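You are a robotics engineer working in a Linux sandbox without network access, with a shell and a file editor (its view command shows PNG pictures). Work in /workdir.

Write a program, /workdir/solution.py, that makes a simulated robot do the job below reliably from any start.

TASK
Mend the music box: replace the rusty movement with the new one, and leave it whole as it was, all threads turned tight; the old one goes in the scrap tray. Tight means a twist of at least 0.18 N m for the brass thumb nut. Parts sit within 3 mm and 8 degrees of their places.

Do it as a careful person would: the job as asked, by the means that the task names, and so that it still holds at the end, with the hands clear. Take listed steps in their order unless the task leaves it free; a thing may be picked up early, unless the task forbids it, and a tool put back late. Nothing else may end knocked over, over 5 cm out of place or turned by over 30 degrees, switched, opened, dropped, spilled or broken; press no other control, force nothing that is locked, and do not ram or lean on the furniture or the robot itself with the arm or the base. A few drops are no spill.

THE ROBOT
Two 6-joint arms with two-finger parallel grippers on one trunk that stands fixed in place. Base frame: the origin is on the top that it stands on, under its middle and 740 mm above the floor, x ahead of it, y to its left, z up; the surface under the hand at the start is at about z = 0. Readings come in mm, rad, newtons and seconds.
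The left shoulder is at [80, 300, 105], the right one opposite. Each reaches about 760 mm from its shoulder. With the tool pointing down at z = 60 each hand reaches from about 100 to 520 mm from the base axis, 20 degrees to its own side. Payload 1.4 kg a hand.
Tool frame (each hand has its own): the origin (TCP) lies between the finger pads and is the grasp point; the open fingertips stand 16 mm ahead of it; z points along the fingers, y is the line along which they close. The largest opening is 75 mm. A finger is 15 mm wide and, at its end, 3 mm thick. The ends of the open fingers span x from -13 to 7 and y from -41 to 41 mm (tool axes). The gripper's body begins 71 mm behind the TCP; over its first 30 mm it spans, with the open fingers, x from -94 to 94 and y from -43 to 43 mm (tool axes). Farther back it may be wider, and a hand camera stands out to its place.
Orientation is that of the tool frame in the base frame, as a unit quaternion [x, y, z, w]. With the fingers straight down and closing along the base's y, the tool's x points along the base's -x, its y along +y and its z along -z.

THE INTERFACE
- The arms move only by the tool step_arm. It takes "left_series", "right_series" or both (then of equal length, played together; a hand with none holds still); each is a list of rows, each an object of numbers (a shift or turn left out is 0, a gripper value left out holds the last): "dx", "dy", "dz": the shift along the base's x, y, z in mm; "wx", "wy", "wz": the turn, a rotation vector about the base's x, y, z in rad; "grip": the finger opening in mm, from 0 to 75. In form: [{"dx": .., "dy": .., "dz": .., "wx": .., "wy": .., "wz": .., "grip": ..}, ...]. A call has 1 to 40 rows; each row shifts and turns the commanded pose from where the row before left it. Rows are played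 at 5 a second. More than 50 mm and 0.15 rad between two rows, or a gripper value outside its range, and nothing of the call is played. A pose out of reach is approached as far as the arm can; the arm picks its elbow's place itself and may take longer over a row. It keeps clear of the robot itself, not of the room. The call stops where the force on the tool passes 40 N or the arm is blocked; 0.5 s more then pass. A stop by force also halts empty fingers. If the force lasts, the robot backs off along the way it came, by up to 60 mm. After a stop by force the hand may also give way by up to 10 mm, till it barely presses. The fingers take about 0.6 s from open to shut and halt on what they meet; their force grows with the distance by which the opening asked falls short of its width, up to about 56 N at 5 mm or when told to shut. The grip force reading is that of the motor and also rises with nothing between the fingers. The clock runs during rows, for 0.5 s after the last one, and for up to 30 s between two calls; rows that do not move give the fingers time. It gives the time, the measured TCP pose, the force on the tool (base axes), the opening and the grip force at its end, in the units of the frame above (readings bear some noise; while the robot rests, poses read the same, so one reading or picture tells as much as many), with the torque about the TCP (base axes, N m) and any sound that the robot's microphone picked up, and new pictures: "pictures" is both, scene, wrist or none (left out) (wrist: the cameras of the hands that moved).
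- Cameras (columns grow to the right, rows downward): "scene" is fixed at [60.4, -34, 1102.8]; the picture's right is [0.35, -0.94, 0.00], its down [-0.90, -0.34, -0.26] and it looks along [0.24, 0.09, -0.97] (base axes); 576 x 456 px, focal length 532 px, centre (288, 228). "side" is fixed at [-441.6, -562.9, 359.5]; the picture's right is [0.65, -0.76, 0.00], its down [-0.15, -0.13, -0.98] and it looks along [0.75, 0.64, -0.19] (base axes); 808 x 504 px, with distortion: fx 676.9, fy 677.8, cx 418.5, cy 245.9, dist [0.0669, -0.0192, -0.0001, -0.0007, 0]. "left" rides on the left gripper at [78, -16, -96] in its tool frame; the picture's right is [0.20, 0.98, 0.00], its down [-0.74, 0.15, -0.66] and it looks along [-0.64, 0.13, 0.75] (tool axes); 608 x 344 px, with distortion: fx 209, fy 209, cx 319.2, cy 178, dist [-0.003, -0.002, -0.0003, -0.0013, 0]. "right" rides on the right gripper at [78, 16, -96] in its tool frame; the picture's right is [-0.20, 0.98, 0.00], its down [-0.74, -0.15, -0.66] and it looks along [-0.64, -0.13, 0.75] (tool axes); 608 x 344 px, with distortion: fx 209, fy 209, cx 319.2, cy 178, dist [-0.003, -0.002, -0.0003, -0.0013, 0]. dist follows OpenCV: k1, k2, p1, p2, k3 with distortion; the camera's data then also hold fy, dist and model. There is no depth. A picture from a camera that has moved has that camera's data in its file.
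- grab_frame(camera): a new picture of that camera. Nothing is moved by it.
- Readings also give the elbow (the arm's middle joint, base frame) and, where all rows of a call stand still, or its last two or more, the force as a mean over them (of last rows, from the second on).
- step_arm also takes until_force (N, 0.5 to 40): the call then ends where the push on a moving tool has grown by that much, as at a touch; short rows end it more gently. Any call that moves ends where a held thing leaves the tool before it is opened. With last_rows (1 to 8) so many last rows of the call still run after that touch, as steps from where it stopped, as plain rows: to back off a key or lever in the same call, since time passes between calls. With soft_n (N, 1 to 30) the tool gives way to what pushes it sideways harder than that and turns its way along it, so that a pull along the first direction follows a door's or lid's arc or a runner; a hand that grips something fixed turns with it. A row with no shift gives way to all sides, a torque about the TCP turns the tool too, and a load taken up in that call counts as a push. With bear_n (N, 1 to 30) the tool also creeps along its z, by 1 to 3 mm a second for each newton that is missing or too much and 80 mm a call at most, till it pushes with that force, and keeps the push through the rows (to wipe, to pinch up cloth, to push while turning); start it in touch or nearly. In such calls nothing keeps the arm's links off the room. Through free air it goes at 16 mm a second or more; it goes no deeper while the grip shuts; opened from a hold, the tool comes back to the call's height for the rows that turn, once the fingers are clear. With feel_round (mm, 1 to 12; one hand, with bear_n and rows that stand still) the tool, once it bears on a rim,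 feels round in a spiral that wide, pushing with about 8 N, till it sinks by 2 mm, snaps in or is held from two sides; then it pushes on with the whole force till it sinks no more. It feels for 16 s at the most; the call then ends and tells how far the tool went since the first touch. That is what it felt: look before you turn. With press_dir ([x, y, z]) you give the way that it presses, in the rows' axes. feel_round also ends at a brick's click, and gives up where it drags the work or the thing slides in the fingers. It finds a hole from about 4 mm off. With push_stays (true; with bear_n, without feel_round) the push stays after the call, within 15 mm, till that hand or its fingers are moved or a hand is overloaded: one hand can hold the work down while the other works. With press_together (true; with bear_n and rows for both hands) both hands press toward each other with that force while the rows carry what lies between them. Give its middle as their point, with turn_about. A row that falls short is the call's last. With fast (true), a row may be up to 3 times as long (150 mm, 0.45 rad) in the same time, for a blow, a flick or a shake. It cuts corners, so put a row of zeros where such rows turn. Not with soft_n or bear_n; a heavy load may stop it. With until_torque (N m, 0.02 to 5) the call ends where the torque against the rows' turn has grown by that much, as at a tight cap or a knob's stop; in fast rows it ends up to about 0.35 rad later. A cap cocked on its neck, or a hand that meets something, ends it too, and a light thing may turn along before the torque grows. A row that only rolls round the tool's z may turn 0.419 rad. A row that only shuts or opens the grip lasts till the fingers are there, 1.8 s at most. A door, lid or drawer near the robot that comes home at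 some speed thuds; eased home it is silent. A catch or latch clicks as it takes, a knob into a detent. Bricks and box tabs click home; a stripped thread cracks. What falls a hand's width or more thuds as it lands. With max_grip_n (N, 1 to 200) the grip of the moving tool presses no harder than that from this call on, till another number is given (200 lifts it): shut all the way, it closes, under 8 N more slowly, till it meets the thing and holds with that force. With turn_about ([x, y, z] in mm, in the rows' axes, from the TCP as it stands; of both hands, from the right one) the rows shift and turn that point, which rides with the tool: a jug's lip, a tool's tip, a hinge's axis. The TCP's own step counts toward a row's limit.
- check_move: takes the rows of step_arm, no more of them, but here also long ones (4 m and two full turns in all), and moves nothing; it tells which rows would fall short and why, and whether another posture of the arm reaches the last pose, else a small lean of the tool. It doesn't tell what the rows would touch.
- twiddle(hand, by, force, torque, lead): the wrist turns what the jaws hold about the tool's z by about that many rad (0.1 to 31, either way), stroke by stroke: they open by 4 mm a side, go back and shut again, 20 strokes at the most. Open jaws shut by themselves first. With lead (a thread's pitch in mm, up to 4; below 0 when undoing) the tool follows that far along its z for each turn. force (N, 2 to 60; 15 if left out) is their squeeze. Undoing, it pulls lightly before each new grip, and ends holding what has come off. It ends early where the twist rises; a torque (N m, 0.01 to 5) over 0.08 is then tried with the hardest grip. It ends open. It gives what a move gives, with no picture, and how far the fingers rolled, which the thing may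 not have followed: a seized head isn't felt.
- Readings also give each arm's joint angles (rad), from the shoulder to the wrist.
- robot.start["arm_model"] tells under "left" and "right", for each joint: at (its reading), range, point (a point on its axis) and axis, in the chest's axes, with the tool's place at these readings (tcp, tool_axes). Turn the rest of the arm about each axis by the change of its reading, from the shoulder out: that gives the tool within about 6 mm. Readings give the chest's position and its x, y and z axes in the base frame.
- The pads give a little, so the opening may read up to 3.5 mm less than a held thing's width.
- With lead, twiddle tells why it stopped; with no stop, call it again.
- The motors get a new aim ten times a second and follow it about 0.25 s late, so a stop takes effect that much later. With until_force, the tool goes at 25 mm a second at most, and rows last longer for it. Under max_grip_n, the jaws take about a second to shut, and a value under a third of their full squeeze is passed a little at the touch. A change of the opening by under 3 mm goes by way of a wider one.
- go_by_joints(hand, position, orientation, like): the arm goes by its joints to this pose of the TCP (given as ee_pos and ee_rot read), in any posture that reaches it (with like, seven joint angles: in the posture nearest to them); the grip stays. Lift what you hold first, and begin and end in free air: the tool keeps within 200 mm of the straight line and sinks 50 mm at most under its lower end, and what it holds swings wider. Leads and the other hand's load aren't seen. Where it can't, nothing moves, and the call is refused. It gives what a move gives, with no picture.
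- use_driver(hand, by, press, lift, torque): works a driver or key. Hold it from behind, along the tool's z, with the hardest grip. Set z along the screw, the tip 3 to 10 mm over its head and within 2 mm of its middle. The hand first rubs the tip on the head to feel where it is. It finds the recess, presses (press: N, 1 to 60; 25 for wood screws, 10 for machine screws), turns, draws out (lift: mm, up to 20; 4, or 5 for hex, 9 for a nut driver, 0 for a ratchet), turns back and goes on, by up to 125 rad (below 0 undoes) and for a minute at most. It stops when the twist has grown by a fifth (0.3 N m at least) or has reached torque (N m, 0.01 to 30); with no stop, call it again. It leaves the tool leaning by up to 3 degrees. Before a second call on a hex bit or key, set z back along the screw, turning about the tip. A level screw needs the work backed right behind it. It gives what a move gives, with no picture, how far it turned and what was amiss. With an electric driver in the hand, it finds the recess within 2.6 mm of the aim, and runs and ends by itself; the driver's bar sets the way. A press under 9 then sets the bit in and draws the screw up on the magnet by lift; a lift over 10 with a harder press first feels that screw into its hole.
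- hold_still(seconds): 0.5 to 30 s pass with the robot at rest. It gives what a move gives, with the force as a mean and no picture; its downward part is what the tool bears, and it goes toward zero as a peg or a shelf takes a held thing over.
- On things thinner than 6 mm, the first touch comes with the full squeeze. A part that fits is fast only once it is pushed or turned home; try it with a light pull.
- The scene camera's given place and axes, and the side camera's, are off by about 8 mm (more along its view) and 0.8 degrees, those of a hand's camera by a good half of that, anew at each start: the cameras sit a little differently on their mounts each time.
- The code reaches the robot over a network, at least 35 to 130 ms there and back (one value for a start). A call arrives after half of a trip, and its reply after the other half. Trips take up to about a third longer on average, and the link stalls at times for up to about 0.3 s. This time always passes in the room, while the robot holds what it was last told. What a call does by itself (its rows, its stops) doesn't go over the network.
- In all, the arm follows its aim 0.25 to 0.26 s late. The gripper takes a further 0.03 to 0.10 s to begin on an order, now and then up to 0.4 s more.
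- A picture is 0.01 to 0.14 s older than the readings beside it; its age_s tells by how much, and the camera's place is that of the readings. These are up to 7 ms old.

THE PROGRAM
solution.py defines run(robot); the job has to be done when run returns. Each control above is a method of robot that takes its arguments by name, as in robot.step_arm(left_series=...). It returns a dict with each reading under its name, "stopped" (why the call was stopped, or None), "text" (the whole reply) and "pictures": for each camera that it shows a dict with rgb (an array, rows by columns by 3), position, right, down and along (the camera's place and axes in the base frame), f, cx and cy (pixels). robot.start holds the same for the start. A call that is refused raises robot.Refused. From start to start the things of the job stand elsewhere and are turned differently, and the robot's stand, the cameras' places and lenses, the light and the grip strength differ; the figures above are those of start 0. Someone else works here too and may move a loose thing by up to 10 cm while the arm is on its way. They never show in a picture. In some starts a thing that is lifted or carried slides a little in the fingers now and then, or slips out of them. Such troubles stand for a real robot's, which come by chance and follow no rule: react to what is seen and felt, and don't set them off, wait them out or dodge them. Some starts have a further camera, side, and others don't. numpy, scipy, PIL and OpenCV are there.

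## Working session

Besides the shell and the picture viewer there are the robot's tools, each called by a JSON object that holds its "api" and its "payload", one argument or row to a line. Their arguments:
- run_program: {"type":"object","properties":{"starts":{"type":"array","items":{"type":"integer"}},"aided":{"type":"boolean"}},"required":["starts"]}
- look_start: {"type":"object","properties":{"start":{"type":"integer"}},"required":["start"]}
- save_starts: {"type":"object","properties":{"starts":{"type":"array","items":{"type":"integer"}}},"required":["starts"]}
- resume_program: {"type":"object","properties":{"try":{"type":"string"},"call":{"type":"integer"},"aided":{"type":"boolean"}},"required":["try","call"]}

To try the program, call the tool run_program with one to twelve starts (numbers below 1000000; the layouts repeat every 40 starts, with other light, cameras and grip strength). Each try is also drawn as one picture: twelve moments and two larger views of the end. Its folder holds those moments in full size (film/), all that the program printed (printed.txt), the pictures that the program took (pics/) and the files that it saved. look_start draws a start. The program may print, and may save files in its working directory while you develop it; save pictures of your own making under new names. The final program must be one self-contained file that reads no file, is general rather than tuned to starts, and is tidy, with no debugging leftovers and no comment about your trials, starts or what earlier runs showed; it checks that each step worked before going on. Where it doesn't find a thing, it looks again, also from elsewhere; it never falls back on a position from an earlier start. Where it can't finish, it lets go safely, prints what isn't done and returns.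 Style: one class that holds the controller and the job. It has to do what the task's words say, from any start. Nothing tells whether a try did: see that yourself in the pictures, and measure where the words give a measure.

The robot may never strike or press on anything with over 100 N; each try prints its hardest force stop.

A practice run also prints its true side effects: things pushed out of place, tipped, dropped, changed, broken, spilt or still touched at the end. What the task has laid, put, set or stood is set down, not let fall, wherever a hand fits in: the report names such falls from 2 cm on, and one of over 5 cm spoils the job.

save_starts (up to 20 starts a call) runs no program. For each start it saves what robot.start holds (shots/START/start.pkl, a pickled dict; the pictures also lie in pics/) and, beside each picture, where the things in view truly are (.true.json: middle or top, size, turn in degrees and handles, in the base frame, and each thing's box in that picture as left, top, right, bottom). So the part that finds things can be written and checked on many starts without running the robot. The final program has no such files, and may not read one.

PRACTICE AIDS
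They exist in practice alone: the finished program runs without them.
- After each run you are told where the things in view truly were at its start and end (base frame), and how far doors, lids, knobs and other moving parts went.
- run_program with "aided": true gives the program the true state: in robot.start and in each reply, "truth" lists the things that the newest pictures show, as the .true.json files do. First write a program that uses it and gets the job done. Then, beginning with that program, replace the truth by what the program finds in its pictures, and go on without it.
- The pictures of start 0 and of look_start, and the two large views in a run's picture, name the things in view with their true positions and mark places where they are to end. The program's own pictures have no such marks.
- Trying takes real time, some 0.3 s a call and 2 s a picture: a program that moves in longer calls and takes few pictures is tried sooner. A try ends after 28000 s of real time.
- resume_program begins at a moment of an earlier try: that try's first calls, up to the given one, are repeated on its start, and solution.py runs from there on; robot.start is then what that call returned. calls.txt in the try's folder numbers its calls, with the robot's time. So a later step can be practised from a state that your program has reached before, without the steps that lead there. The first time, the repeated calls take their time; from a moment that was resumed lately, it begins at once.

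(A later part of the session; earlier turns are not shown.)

View /workdir/v/a.png

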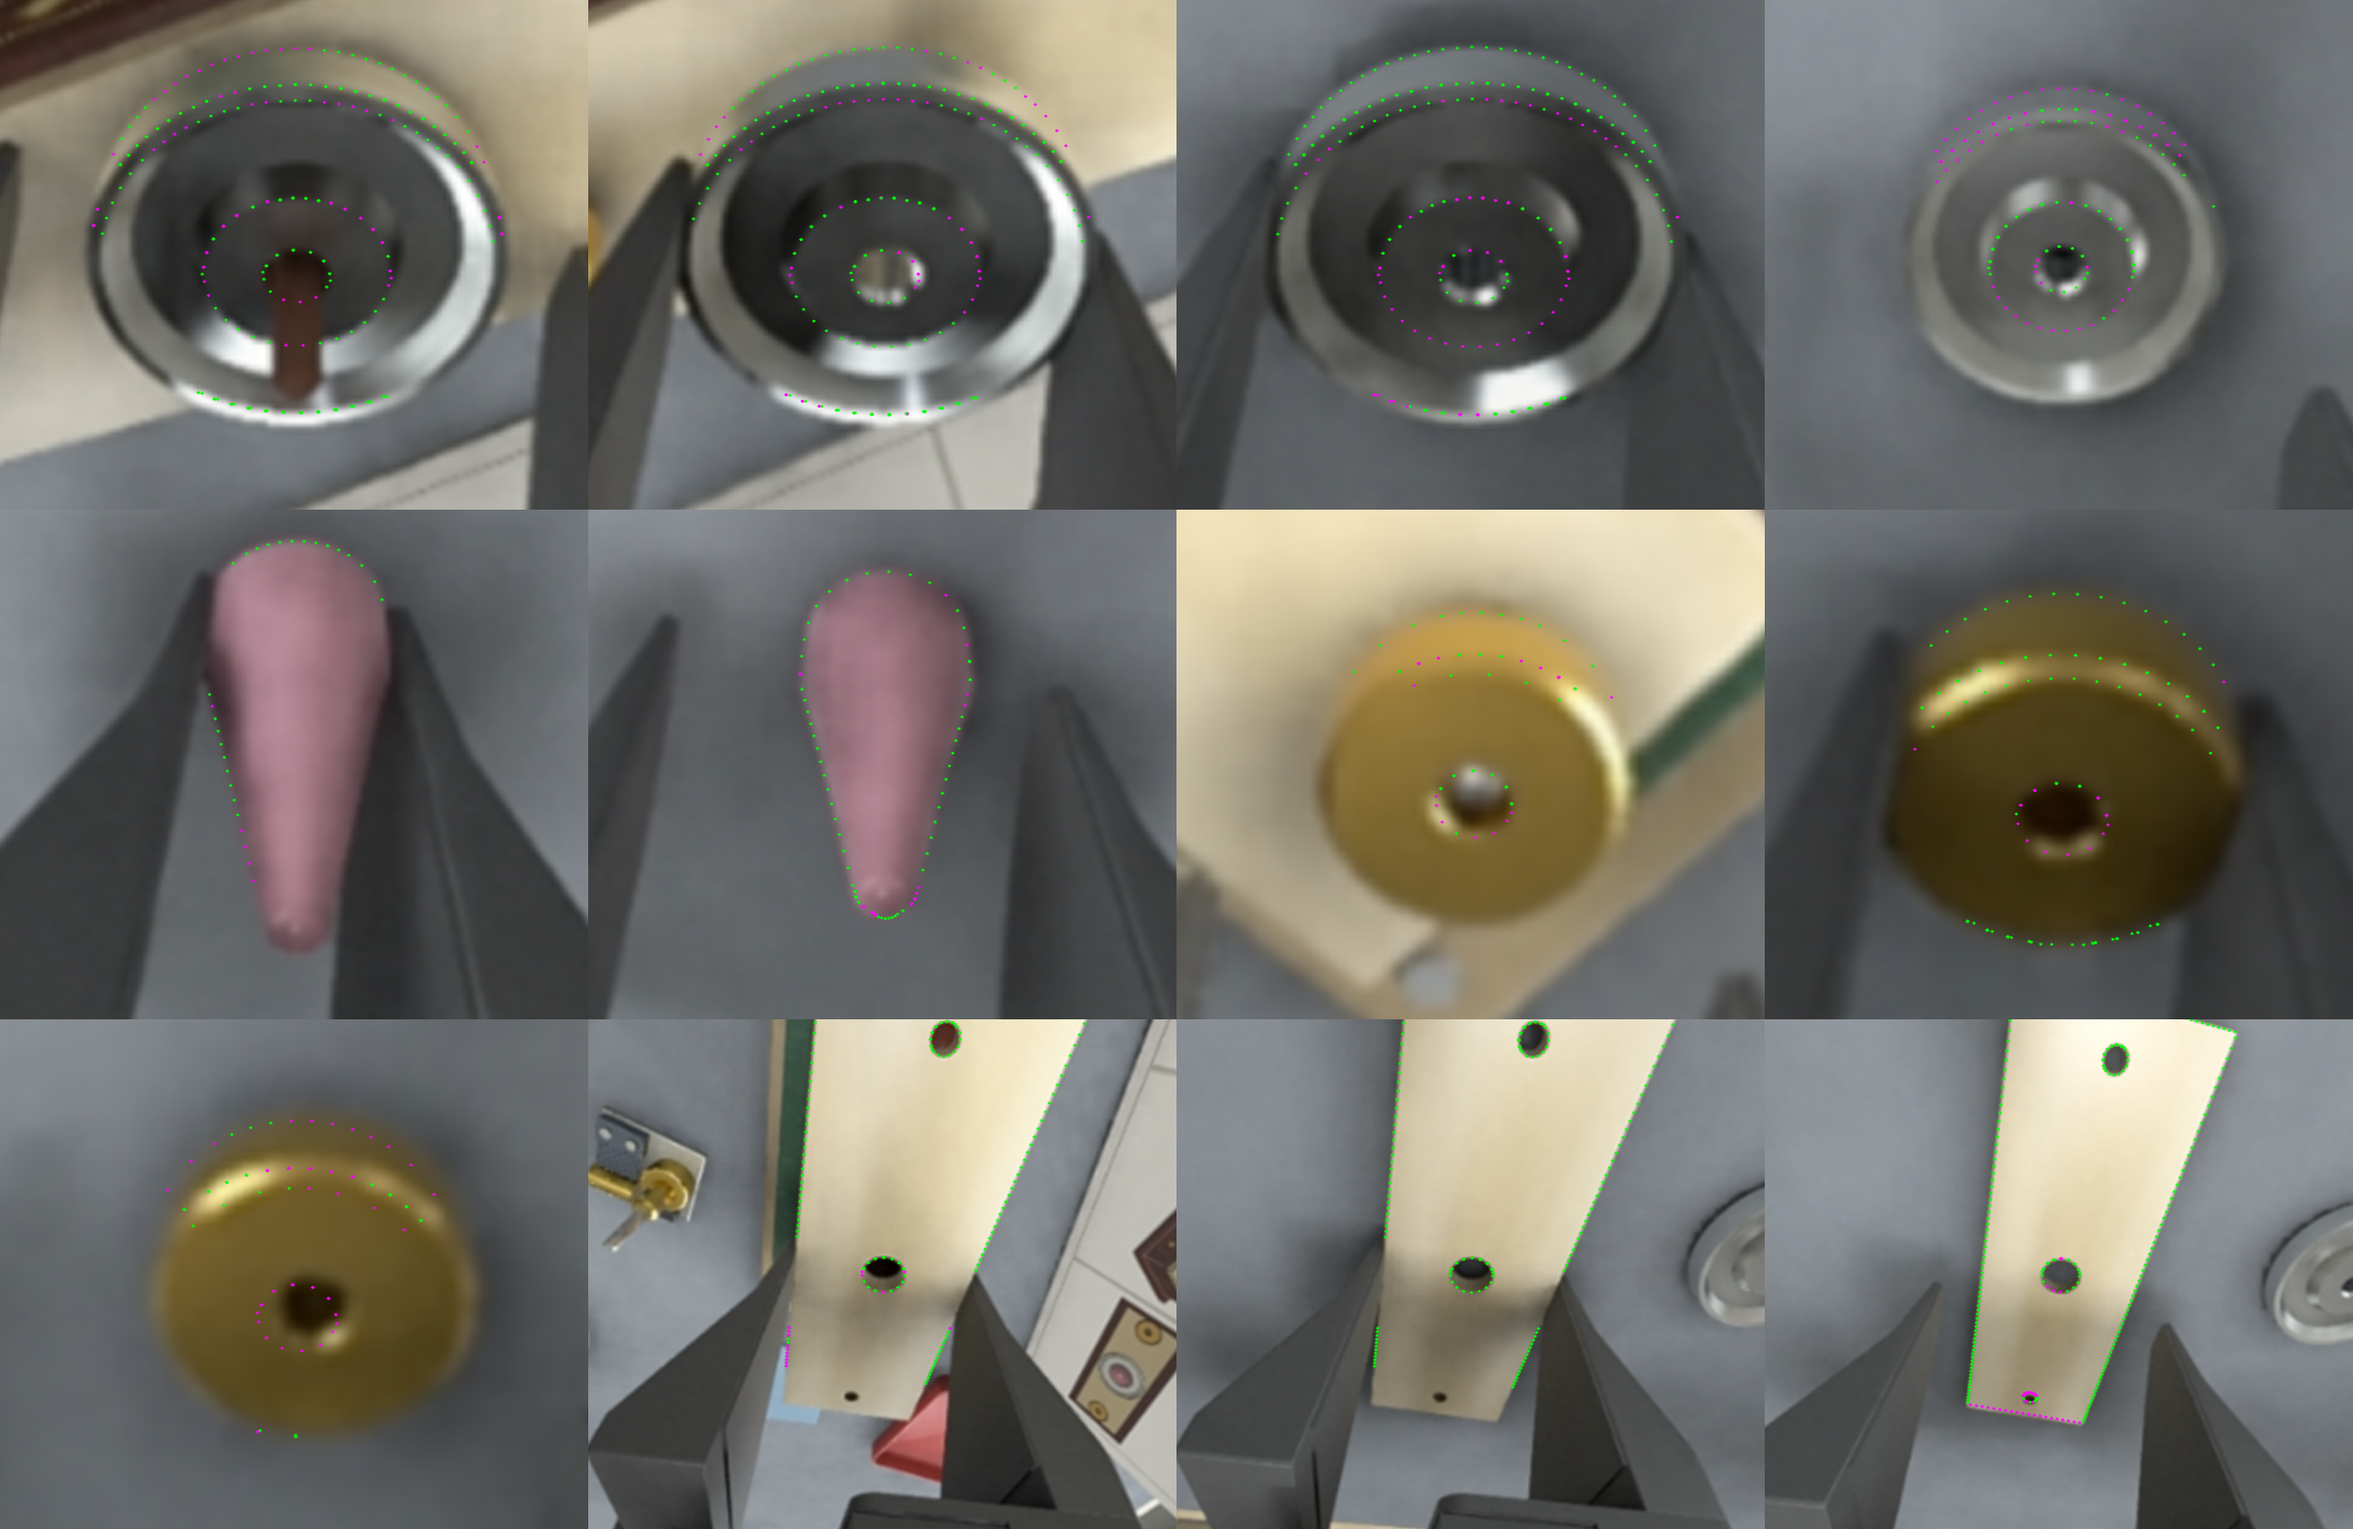

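```bash
cd /workdir; ls; ls dev; wc -l dev/*.py; cat dev/vis.py
```

```text
alltruth.txt
dev
pics
runs
shots
solution.py
start0
v
base.py
ctl.py
ex1.py
ex2.py
ex3.py
ex4.py
ex5.py
ex6.py
ex7.py
ex8.py
exlib.py
f.pkl
g.pkl
g2.pkl
geo.py
harness.py
model.py
off.py
s006_140.pkl
tr.sh
util.py
views.pkl
vis.py
   79 dev/base.py
  273 dev/ctl.py
   50 dev/ex1.py
   73 dev/ex2.py
   16 dev/ex3.py
   10 dev/ex4.py
   20 dev/ex5.py
   23 dev/ex6.py
    7 dev/ex7.py
   12 dev/ex8.py
   32 dev/exlib.py
   70 dev/geo.py
   63 dev/harness.py
  138 dev/model.py
   24 dev/off.py
   23 dev/util.py
  247 dev/vis.py
 1160 total
import cv2
import numpy as np
from scipy.spatial.transform import Rotation

# ---------------------------------------------------------------- poses

UP = np.array([0.0, 0.0, 1.0])


def turn(vector):
    return cv2.Rodrigues(np.asarray(vector, float))[0]


def turn_of(matrix):
    return Rotation.from_matrix(matrix[:3, :3]).as_rotvec()


def pose(place=(0, 0, 0), axes=None):
    out = np.eye(4)
    out[:3, 3] = place
    if axes is not None:
        out[:3, :3] = axes
    return out


def nudge(step):
    return pose(step[:3], turn(step[3:]))


def step_of(move):
    return np.r_[move[:3, 3], turn_of(move)]


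def inv(frame):
    return pose(-frame[:3, :3].T @ frame[:3, 3], frame[:3, :3].T)


def apply(frame, points):
    return np.asarray(points, float) @ frame[:3, :3].T + frame[:3, 3]


def unit(vectors):
    return vectors / (np.linalg.norm(vectors, axis=-1, keepdims=True) + 1e-9)


# ---------------------------------------------------------------- shapes

PAINTS = dict(table=(118, 120, 126), board=(185, 160, 118), fence=(45, 88, 64), case=(72, 34, 30),
              cover=(230, 212, 168), brass=(195, 155, 52), pink=(195, 130, 148), finger=(34, 34, 34),
              tray=(190, 55, 50), mat=(120, 160, 195), dark=(55, 55, 60), screw=(215, 215, 215),
              rust=(105, 58, 38), rail=(165, 152, 110), metal=(150, 150, 150), mask=(0, 0, 0))
PLAIN = ("fence", "case", "finger", "dark", "pink")
PAINT = {name: index for index, name in enumerate(PAINTS)}


def tint(rgb):
    """Log brightness and two log colour ratios, so that a colour cast drops out of differences."""
    mix = np.array([[0.2, 1, 0.5], [0.2, -1, 0.5], [0.2, 0, -1]], np.float32)
    return np.log(np.asarray(rgb, np.float32) + 20) @ mix


TINTS = tint(list(PAINTS.values()))


def block(x0, x1, y0, y1, z0, z1, paint):
    ring = [(x0, y0), (x1, y0), (x1, y1), (x0, y1)]
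    return [(x, y, z0) for x, y in ring], [(x, y, z1) for x, y in ring], paint


def turned(r0, r1, z0, z1, paint, x=0.0, y=0.0, sides=24):
    angles = np.arange(sides) * 2 * np.pi / sides
    ring = np.c_[np.cos(angles), np.sin(angles), np.zeros(sides)] * (1 + 3.3 / sides ** 2)
    return ring * r0 + (x, y, z0), ring * r1 + (x, y, z1), paint


def shape(solids):
    """Faces and edges of a union of convex solids, each given as two rings of corners and a paint."""
    normals, offsets, first, paints, patches, ends, sides, sharp = [], [], [], [], [], [], [], []
    for lower, upper, paint in solids:
        lower, upper = np.asarray(lower, float), np.asarray(upper, float)
        n, base = len(lower), len(paints)
        after = np.roll(np.arange(n), -1)
        normal = unit(np.vstack([np.cross(upper[after] - lower, upper - lower[after]),
                                 np.cross(lower[1] - lower[0], lower[2] - lower[1]),
                                 np.cross(upper[1] - upper[0], upper[2] - upper[1])]))
        centres = np.vstack([(lower + upper + lower[after] + upper[after]) / 4, lower[0], upper[0]])
        normal *= np.sign(((centres - (lower + upper).mean(0) / 2) * normal).sum(1))[:, None]
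        first.append(base)
        normals.append(normal)
        offsets.append((normal * centres).sum(1))
        paints += [PAINT[paint]] * (n + 2)
        walls = base + np.arange(n)
        own = list(walls if n == 4 else [base] * n) + [base + n, base + n + 1]
        patches += [1000 + PAINT[paint]] * (n + 2) if paint in PLAIN else own
        ends += [np.stack([lower, lower[after]], 1), np.stack([upper, upper[after]], 1),
                 np.stack([lower[after], upper[after]], 1)]
        sides += [np.c_[walls, [base + n] * n], np.c_[walls, [base + n + 1] * n], np.c_[walls, walls[after]]]
        sharp += [True] * (2 * n) + [n == 4] * n
    return dict(normals=np.vstack(normals), offsets=np.concatenate(offsets), first=np.array(first),
                paints=np.array(paints), patches=np.array(patches), ends=np.vstack(ends),
                sides=np.vstack(sides), sharp=np.array(sharp))


def cast(things, rays):
    """Depth, paint and patch of what rays from the camera meet first; things are (shape, pose in the camera)."""
    depth = np.full(len(rays), np.inf)
    paint = np.full(len(rays), PAINT["table"])
    patch = np.full(len(rays), -1)
    for number, (body, frame) in enumerate(things):
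        slope = (rays @ (frame[:3, :3] @ body["normals"].T)).astype(np.float32) + 1e-12
        reach = (body["offsets"] - body["normals"] @ inv(frame)[:3, 3]).astype(np.float32) / slope
        enter = np.where(slope < 0, reach, -np.inf)
        near = np.maximum.reduceat(enter, body["first"], axis=1)
        far = np.minimum.reduceat(np.where(slope > 0, reach, np.inf), body["first"], axis=1)
        near = np.where((near < far) & (near > 0), near, np.inf).min(1)
        hit = near < depth
        face = (enter[hit] == near[hit, None]).argmax(1)
        depth[hit], paint[hit], patch[hit] = near[hit], body["paints"][face], body["patches"][face] + 10000 * number
    return depth, paint, patch


# ---------------------------------------------------------------- fitting shapes to pictures

def view_of(picture):
    """A picture made ready for measuring: free of distortion, with its camera's pose as read."""
    lens = np.array([[picture["f"], 0, picture["cx"]], [0, picture.get("fy", picture["f"]), picture["cy"]], [0, 0, 1]])
    rgb = np.asarray(picture["rgb"], np.float32)
    if "dist" in picture:
        maps = cv2.initUndistortRectifyMap(lens, np.asarray(picture["dist"]), None, lens, rgb.shape[1::-1], cv2.CV_32F)
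        rgb = np.clip(cv2.remap(rgb, *maps, cv2.INTER_CUBIC, borderMode=cv2.BORDER_REPLICATE), 0, 255)
    rgb = cv2.GaussianBlur(rgb, (0, 0), 0.6)
    axes = Rotation.from_matrix(np.array([picture["right"], picture["down"], picture["along"]]).T).as_matrix()
    return dict(rgb=rgb, tint=tint(rgb), focal=np.diag(lens)[:2], centre=lens[:2, 2],
                frame=pose(picture["position"], axes))


def pixels(view, points):
    return points[..., :2] / np.maximum(points[..., 2:], 1.0) * view["focal"] + view["centre"]


def rays(view, uv):
    flat = (np.asarray(uv, float) - view["centre"]) / view["focal"]
    return np.concatenate([flat, np.ones_like(flat[..., :1])], -1)


def inside(view, uv, rim=4):
    return ((uv > rim) & (uv < np.array(view["rgb"].shape[1::-1]) - 1 - rim)).all(-1)


def sample(image, uv):
    return cv2.remap(image, uv.astype(np.float32), None, cv2.INTER_LINEAR, borderMode=cv2.BORDER_REPLICATE)


def outline(view, body, frame, others=(), spacing=3.0, clear=2.0):
    """Points on the edges of a shape that should show cleanly, with the change of colour expected across each."""
    eye = inv(frame)[:3, 3]
    facing = (body["normals"] @ eye > body["offsets"])[body["sides"]]
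    edges = np.flatnonzero((facing[:, 0] != facing[:, 1]) | (facing.all(1) & body["sharp"]))
    span = pixels(view, apply(frame, body["ends"][edges]))
    counts = np.clip(np.round(np.linalg.norm(span[:, 1] - span[:, 0], axis=1) / spacing), 1, 120).astype(int)
    edge = np.repeat(edges, counts)
    share = np.concatenate([(np.arange(n) + 0.5) / n for n in counts])
    along = body["ends"][edge, 1] - body["ends"][edge, 0]
    points = body["ends"][edge, 0] + along * share[:, None]
    seen = apply(frame, points)
    uv = pixels(view, seen)
    normal = unit(pixels(view, apply(frame, points + unit(along) * 0.1)) - uv)[:, ::-1] * (1, -1)
    things = [(body, frame)] + list(others)
    keep = np.flatnonzero(inside(view, uv) & (seen[:, 2] > 20))
    keep = keep[cast(things, rays(view, uv[keep]))[0] > seen[keep, 2] - 0.5]
    beside = uv[keep, None] + normal[keep, None] * np.array([-clear, -0.2, 0.2, clear])[:, None]
    _, paint, patch = (a.reshape(-1, 4) for a in cast(things, rays(view, beside.reshape(-1, 2))))
    clean = (patch[:, 0] == patch[:, 1]) & (patch[:, 2] == patch[:, 3]) & (patch[:, 1] != patch[:, 2])
    clean &= (paint != PAINT["mask"]).all(1)
    keep, paint = keep[clean], paint[clean]
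    change = TINTS[paint[:, 2]] - TINTS[paint[:, 1]]
    change[(paint == PAINT["metal"]).any(1)] = 0
    return dict(points=points[keep], normal=normal[keep], change=change, edge=edge[keep], share=share[keep])


def likeness(steps, change):
    """From 0 to 1: how well colour steps (.., points, 3) agree with the expected ones; none expected suits any."""
    size = np.linalg.norm(change, axis=-1)
    total = np.linalg.norm(steps, axis=-1)
    along = (steps * unit(change)).sum(-1)
    signed = (along - 0.4 * np.sqrt(np.maximum(total ** 2 - along ** 2, 0))) / (0.1 + 0.3 * size)
    return np.where(size > 0.05, np.tanh(np.maximum(signed, 0)), 0.5 * np.tanh(total / 0.2))


def search(view, marks, frames, blur=1.5):
    """The mean likeness of an outline at each of many poses."""
    if blur not in view:
        view[blur] = cv2.GaussianBlur(view["tint"], (0, 0), blur)
    uv = pixels(view, marks["points"] @ frames[:, :3, :3].transpose(0, 2, 1) + frames[:, None, :3, 3])
    reach = marks["normal"] * (blur + 0.5)
    steps = sample(view[blur], uv + reach) - sample(view[blur], uv - reach)
    return (likeness(steps, marks["change"]) * inside(view, uv, 2)).mean(1)


def find_edges(view, marks, frame, reach):
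    """For each point of an outline: where its edge lies in the picture, and how sure that is."""
    uv = pixels(view, apply(frame, marks["points"]))
    normal = marks["normal"]
    offsets = np.arange(-reach - 1.5, reach + 1.6, 0.5)
    line = uv[None] + offsets[:, None, None] * normal
    aside = normal[:, ::-1] * (1, -1)
    rgb = (sample(view["rgb"], line - aside) + sample(view["rgb"], line) + sample(view["rgb"], line + aside)) / 3
    tints = tint(rgb)
    like = likeness(tints[6:] - tints[:-6], marks["change"])
    slope = np.linalg.norm(rgb[2:] - rgb[:-2], axis=-1)
    before, middle, after = slope[1:-3], slope[2:-2], slope[3:-1]
    peak = (middle >= before) & (middle > after)
    merit = peak * like * np.sqrt(middle) * np.exp(-0.7 * (offsets[3:-3, None] / reach) ** 2)
    best = merit.argmax(0), np.arange(len(uv))
    fine = 0.25 * (before[best] - after[best]) / np.minimum(before[best] - 2 * middle[best] + after[best], -1e-6)
    weight = peak[best] * like[best] * np.tanh(middle[best] / 12)
    return uv + (offsets[3:-3][best[0]] + np.clip(fine, -0.5, 0.5))[:, None] * normal, weight


def edge_rows(view, marks, frame, found):
    """Misses across the edges in pixels, and their change with a small step of the shape in its own axes."""
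    seen = apply(frame, marks["points"])
    miss = ((found - pixels(view, seen)) * marks["normal"]).sum(1)
    pull = marks["normal"] * view["focal"] / seen[:, 2:]
    pull = np.c_[pull, -(pull * seen[:, :2]).sum(1) / seen[:, 2]] @ frame[:3, :3]
    return miss, np.c_[pull, np.cross(marks["points"], pull)]


def fit(sights, frame, spread, reaches=(5, 3, 2, 2), prior=None):
    """Pose of one thing from sights (view, shape, camera pose, other things in the camera); also its covariance and merit."""
    prior = frame if prior is None else prior
    stiffness = np.diag(1 / np.square(spread))
    for reach in reaches:
        data = []
        for view, body, camera, others in sights:
            marks = outline(view, body, inv(camera) @ frame, others)
            if len(marks["points"]) >= 8:
                data.append((view, marks, inv(camera), *find_edges(view, marks, inv(camera) @ frame, reach)))
        if not data:
            return prior, np.diag(np.square(spread)), 0.0
        for _ in range(4):
            parts = [edge_rows(view, marks, back @ frame, found) for view, marks, back, found, _ in data]
            miss, rows = np.concatenate([p[0] for p in parts]), np.vstack([p[1] for p in parts])
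            weight = np.concatenate([d[4] for d in data]) / (1 + (miss / (0.25 * reach)) ** 2) ** 2
            normal = rows.T @ (rows * weight[:, None]) + stiffness
            frame = frame @ nudge(np.linalg.solve(normal, rows.T @ (weight * miss) + stiffness @ step_of(inv(frame) @ prior)))
    return frame, np.linalg.inv(normal), float(weight.mean())
```

```bash
cd /workdir; cat dev/model.py; cat dev/harness.py
```

```text
# ---------------------------------------------------------------- the arm

JOINTS = [0, 1, 3, 4, 5, 6]
HANDS = dict(left=1, right=-1)


def arm_of(start, hand):
    model, chest = start["arm_model"][hand], np.array(start["chest position"])
    return dict(home=np.array(model["at"])[JOINTS], range=np.array(model["range"])[JOINTS], side=HANDS[hand],
                points=np.array(model["point"])[JOINTS] + chest, axes=unit(np.array(model["axis"])[JOINTS]),
                tool=pose(model["tcp"] + chest, Rotation.from_matrix(np.array(model["tool_axes"]).T).as_matrix()))


def forward(arm, joints):
    """The tool's pose at these joint angles, and its change with each of them."""
    frame, axes, points = np.eye(4), np.zeros((6, 3)), np.zeros((6, 3))
    for n, (axis, point) in enumerate(zip(arm["axes"], arm["points"])):
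        axes[n], points[n] = frame[:3, :3] @ axis, apply(frame, point)
        swing = turn(axis * (joints[n] - arm["home"][n]))
        frame = frame @ pose(point - swing @ point, swing)
    frame = frame @ arm["tool"]
    return frame, np.vstack([np.cross(axes, frame[:3, 3] - points).T, axes.T])


def bearing(arm, place):
    return np.arctan2(place[1] - arm["points"][0, 1], place[0] - arm["points"][0, 0])


def wrap(angle):
    return (angle + np.pi) % (2 * np.pi) - np.pi


def heading(frame):
    return np.arctan2(frame[1, 0], frame[0, 0])


def upright(place, yaw=0.0):
    return pose(place, turn(UP * yaw))


def pointing(place, yaw, lean=0.0):
    """A tool pose with the fingers down and the camera looking along the yaw; lean tips the fingers that way."""
    return pose(place, turn(UP * yaw) @ turn([0, np.pi - lean, 0]))


def raised(frame, by):
    return pose(UP * by) @ frame


def joints_for(arm, goal, joints=None):
    """Joint angles, elbow up, that put the tool at a pose; None where the arm is too short."""
    if joints is None:
        toward = bearing(arm, goal[:3, 3] - 44 * goal[:3, 0])
        roll = wrap(heading(goal) + np.pi - toward)
        joints = np.array([-arm["side"] * toward, 0.2, 1.8, 1.14, 1.57, arm["side"] * roll])
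    scale = np.array([1, 1, 1, 200, 200, 200])
    for _ in range(25):
        frame, change = forward(arm, joints)
        miss = np.r_[goal[:3, 3] - frame[:3, 3], turn_of(goal @ inv(frame))] * scale
        if np.abs(miss).max() < 0.01:
            return joints
        change = change * scale[:, None]
        step = np.linalg.solve(change.T @ change + np.eye(6), change.T @ miss)
        joints = joints + step * min(1, 0.5 / np.abs(step).max())
    return None


def slack(arm, joints):
    return -1.0 if joints is None else min((joints - arm["range"][:, 0]).min(), (arm["range"][:, 1] - joints).min())


def rows_between(a, b, size=1):
    step = np.r_[b[:3, 3] - a[:3, 3], turn_of(b @ inv(a))]
    n = int(max(np.linalg.norm(step[:3]) / 45, np.linalg.norm(step[3:]) / 0.14) / size) + 1
    return [dict(zip(("dx", "dy", "dz", "wx", "wy", "wz"), (step / n).tolist())) for _ in range(n)]


def finger_solids(opening, paint):
    solids = []
    for side in (-1, 1):
        rings = [[(back, side * (opening / 2 + inner), z), (front, side * (opening / 2 + inner), z),
                  (front, side * (opening / 2 + outer), z), (back, side * (opening / 2 + outer), z)]
                 for z, front, back, inner, outer in FINGER]
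        solids += [(a, b, paint) for a, b in zip(rings, rings[1:])]
    return solids


def palm_solid(opening):
    return block(-110, 14, -opening / 2 - 40, opening / 2 + 40, -75, -44, "mask")


def hand_points(opening):
    """Points over the underside of the hand, its camera and the wrist, in the tool's frame."""
    depths, _, backs, _, outers = np.array(FINGER)[::-1].T
    points = []
    for z in np.linspace(depths[-1], -28, 7):
        back = np.interp(z, depths, backs) if z > -27 else -110
        for x in np.linspace(6, back, int((6 - back) / 9) + 2):
            points += [(x, side * (opening / 2 + y), z) for side in (-1, 1) for y in (0, np.interp(z, depths, outers))]
    wide = max(opening / 2 + 25, 45)
    points += [(x, y, -52) for x in np.linspace(-100, 10, 9) for y in np.linspace(-wide, wide, 9)]
    points += [(x, y, -80) for x in np.linspace(20, 98, 6) for y in np.linspace(-34, 34, 5)]
    points += [(-44 + 85 * np.cos(a), 85 * np.sin(a), z) for a in np.arange(0, 6.2, 0.4) for z in (-135, -200, -270)]
    return np.array(points)


def gap(points, obstacles):
    """The least distance from points to obstacles, which are boxes: (pose, low corner, high corner)."""
    least = np.inf
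    for frame, low, high in obstacles:
        local = apply(inv(frame), points)
        out = np.maximum(low - local, local - high)
        least = min(least, (np.linalg.norm(np.maximum(out, 0), axis=-1) + np.minimum(out.max(-1), 0)).min())
    return least


# ---------------------------------------------------------------- the things

TIP = 15.5
FINGER = [(TIP, 6.0, -5.8, 0.0, 2.75), (-11.6, 6.1, -30.2, 0.8, 7.5), (-48.0, 6.3, -62.0, 3.0, 22.4)]

BOARD = ([block(-60, 60, -115, 115, 0, 14, "board")]
         + [turned(3.6, 3.6, 14, 15.5, "screw", x, y, 12) for x in (-48, 48) for y in (-103, 103)]
         + [block(40 * s, 51.8 * s, -70, 70, 14, 22.5, "fence") for s in (-1, 1)]
         + [block(-29.7, 29.7, 86 * s, 100 * s, 14, 22.5, "fence") for s in (-1, 1)])
CASE = [block(-38.4, 38.4, -84.6, 84.6, 14, 21, "case"), block(-31.8, 31.8, -79.3, 79.3, 21, 54, "case")]
SOLIDS = dict(
    cone=[turned(12, 12, 0, 10, "pink"), turned(12, 2.8, 10, 54.3, "pink")],
    dish=[turned(27.1, 27.1, 3.4, 12, "metal")],
    nut=[turned(6, 6, 0, 4.6, "brass", sides=12), turned(12.7, 12.7, 4.6, 13.8, "brass")],
    cover=[block(-29.1, 29.1, -79.2, 79.2, 0, 8, "cover")],
    movement=[block(-26, 26, -22, 22, 0, 4, "metal"), turned(3, 3, 4, 74, "metal", -12, 0, 12)],
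)
SEATS = {"cone": (0, 0, 75.5), "dish": (0, 0, 63.5), "left nut": (0, 67, 62), "right nut": (0, -67, 62), "cover": (0, 0, 54)}
SHAPES = {kind: shape(solids) for kind, solids in SOLIDS.items()}
PLAY = 0.003


import pickle, time, glob, os, traceback
np.set_printoptions(precision=2, suppress=True, linewidth=220)
class Rec:
    """Development only: logs every call, and replays the first calls of an earlier try."""
    def __init__(s, robot, replay=None, upto=10**9, folder='.', n0=0):
        s._r=robot; s.n=n0; s.calls=[]; s.m=None; s.snaps=open(folder+'/snaps.pkl','wb'); s.old=[]; s.upto=upto; s.folder=folder
        s.Refused=getattr(robot,'Refused',KeyError); s.f=open(folder+'/trace.txt','w'); s.t0=time.time(); s.out=open(folder+'/calls.pkl','wb')
        if replay: s.old=read_calls(replay); s.start=s.old[0][2]
        else: s.start=robot.start
        s._keep('start',{},s.start)
    def _keep(s,name,kw,res):
        r=res
        if isinstance(res,dict) and res.get('pictures'):
            r=dict(res,pictures={c:dict(p,rgb=cv2.imencode('.png',np.asarray(p['rgb']),[cv2.IMWRITE_PNG_COMPRESSION,1])[1]) for c,p in res['pictures'].items()})
        if s._r is not None: pickle.dump((name,dict(kw,_n=s.n),r),s.out); s.out.flush()
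    def snap(s,m,tag=''):
        d={k:v for k,v in m.__dict__.items() if k!='robot'}; d['now']={k:v for k,v in d['now'].items() if k not in('pictures',)}
        pickle.dump((s.n,tag,d),s.snaps); s.snaps.flush()
    def say(s,*a): print('   ',*a,file=s.f,flush=True)
    def __getattr__(s,name):
        def call(**kw):
            s.n+=1
            if s.n<len(s.old) and s.n<=s.upto:
                nm,k0,res=s.old[s.n]
                if nm!=name: s.say('REPLAY MISMATCH',s.n,nm,name); raise SystemExit('replay mismatch at %d %s %s'%(s.n,nm,name))
            elif s._r is None: raise SystemExit('end of replay')
            else:
                try: res=getattr(s._r,name)(**kw)
                except s.Refused as e: res={'refused':str(e),'text':'REFUSED '+str(e)}
            s._keep(name,kw,res)
            h='left' if 'left_series' in kw or kw.get('hand')=='left' or kw.get('camera')=='left' else 'right'
            k={a:(len(b) if a.endswith('series') else b) for a,b in kw.items()}
            extra=[l for l in res['text'].split('\n') if not l.startswith(('left_','right_','t:','chest')) and 'joints allow' not in l]
            if name!='grab_frame' and h+'_ee_pos' in res: print(s.n,name,k,'t',res['t'],res[h+'_ee_pos'],'F',res[h+'_ft_force'],'T',res[h+'_wrist_torque'],'g',res[h+'_grip_width'],res[h+'_grip_force'],res.get('stopped') or '',*extra,file=s.f,flush=True)
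            else: print(s.n,name,k,*([] if name=='grab_frame' else extra),file=s.f,flush=True)
            if 'refused' in res: raise s.Refused(res['refused'])
            return res
        return call
def read_calls(run):
    out=[]
    with open(glob.glob('/workdir/runs/%s*/calls.pkl'%run)[0],'rb') as f:
        while True:
            try: name,kw,r=pickle.load(f)
            except EOFError: break
            if isinstance(r,dict):
                for p in (r.get('pictures') or {}).values(): p['rgb']=cv2.imdecode(p['rgb'],1)
            out.append((name,kw,r))
    return out
def read_snaps(run):
    out=[]
    with open(glob.glob('/workdir/runs/%s*/snaps.pkl'%run)[0],'rb') as f:
        while True:
            try: out.append(pickle.load(f))
            except EOFError: return out
def revive(d,robot=None):
    m=Mender.__new__(Mender)
    if robot is not None: m=Mender(robot)
    m.__dict__.update(d); m.robot=robot
    return m
def calls_by_n(run):
    return {kw.get('_n',i):(name,kw,r) for i,(name,kw,r) in enumerate(read_calls(run))}
```

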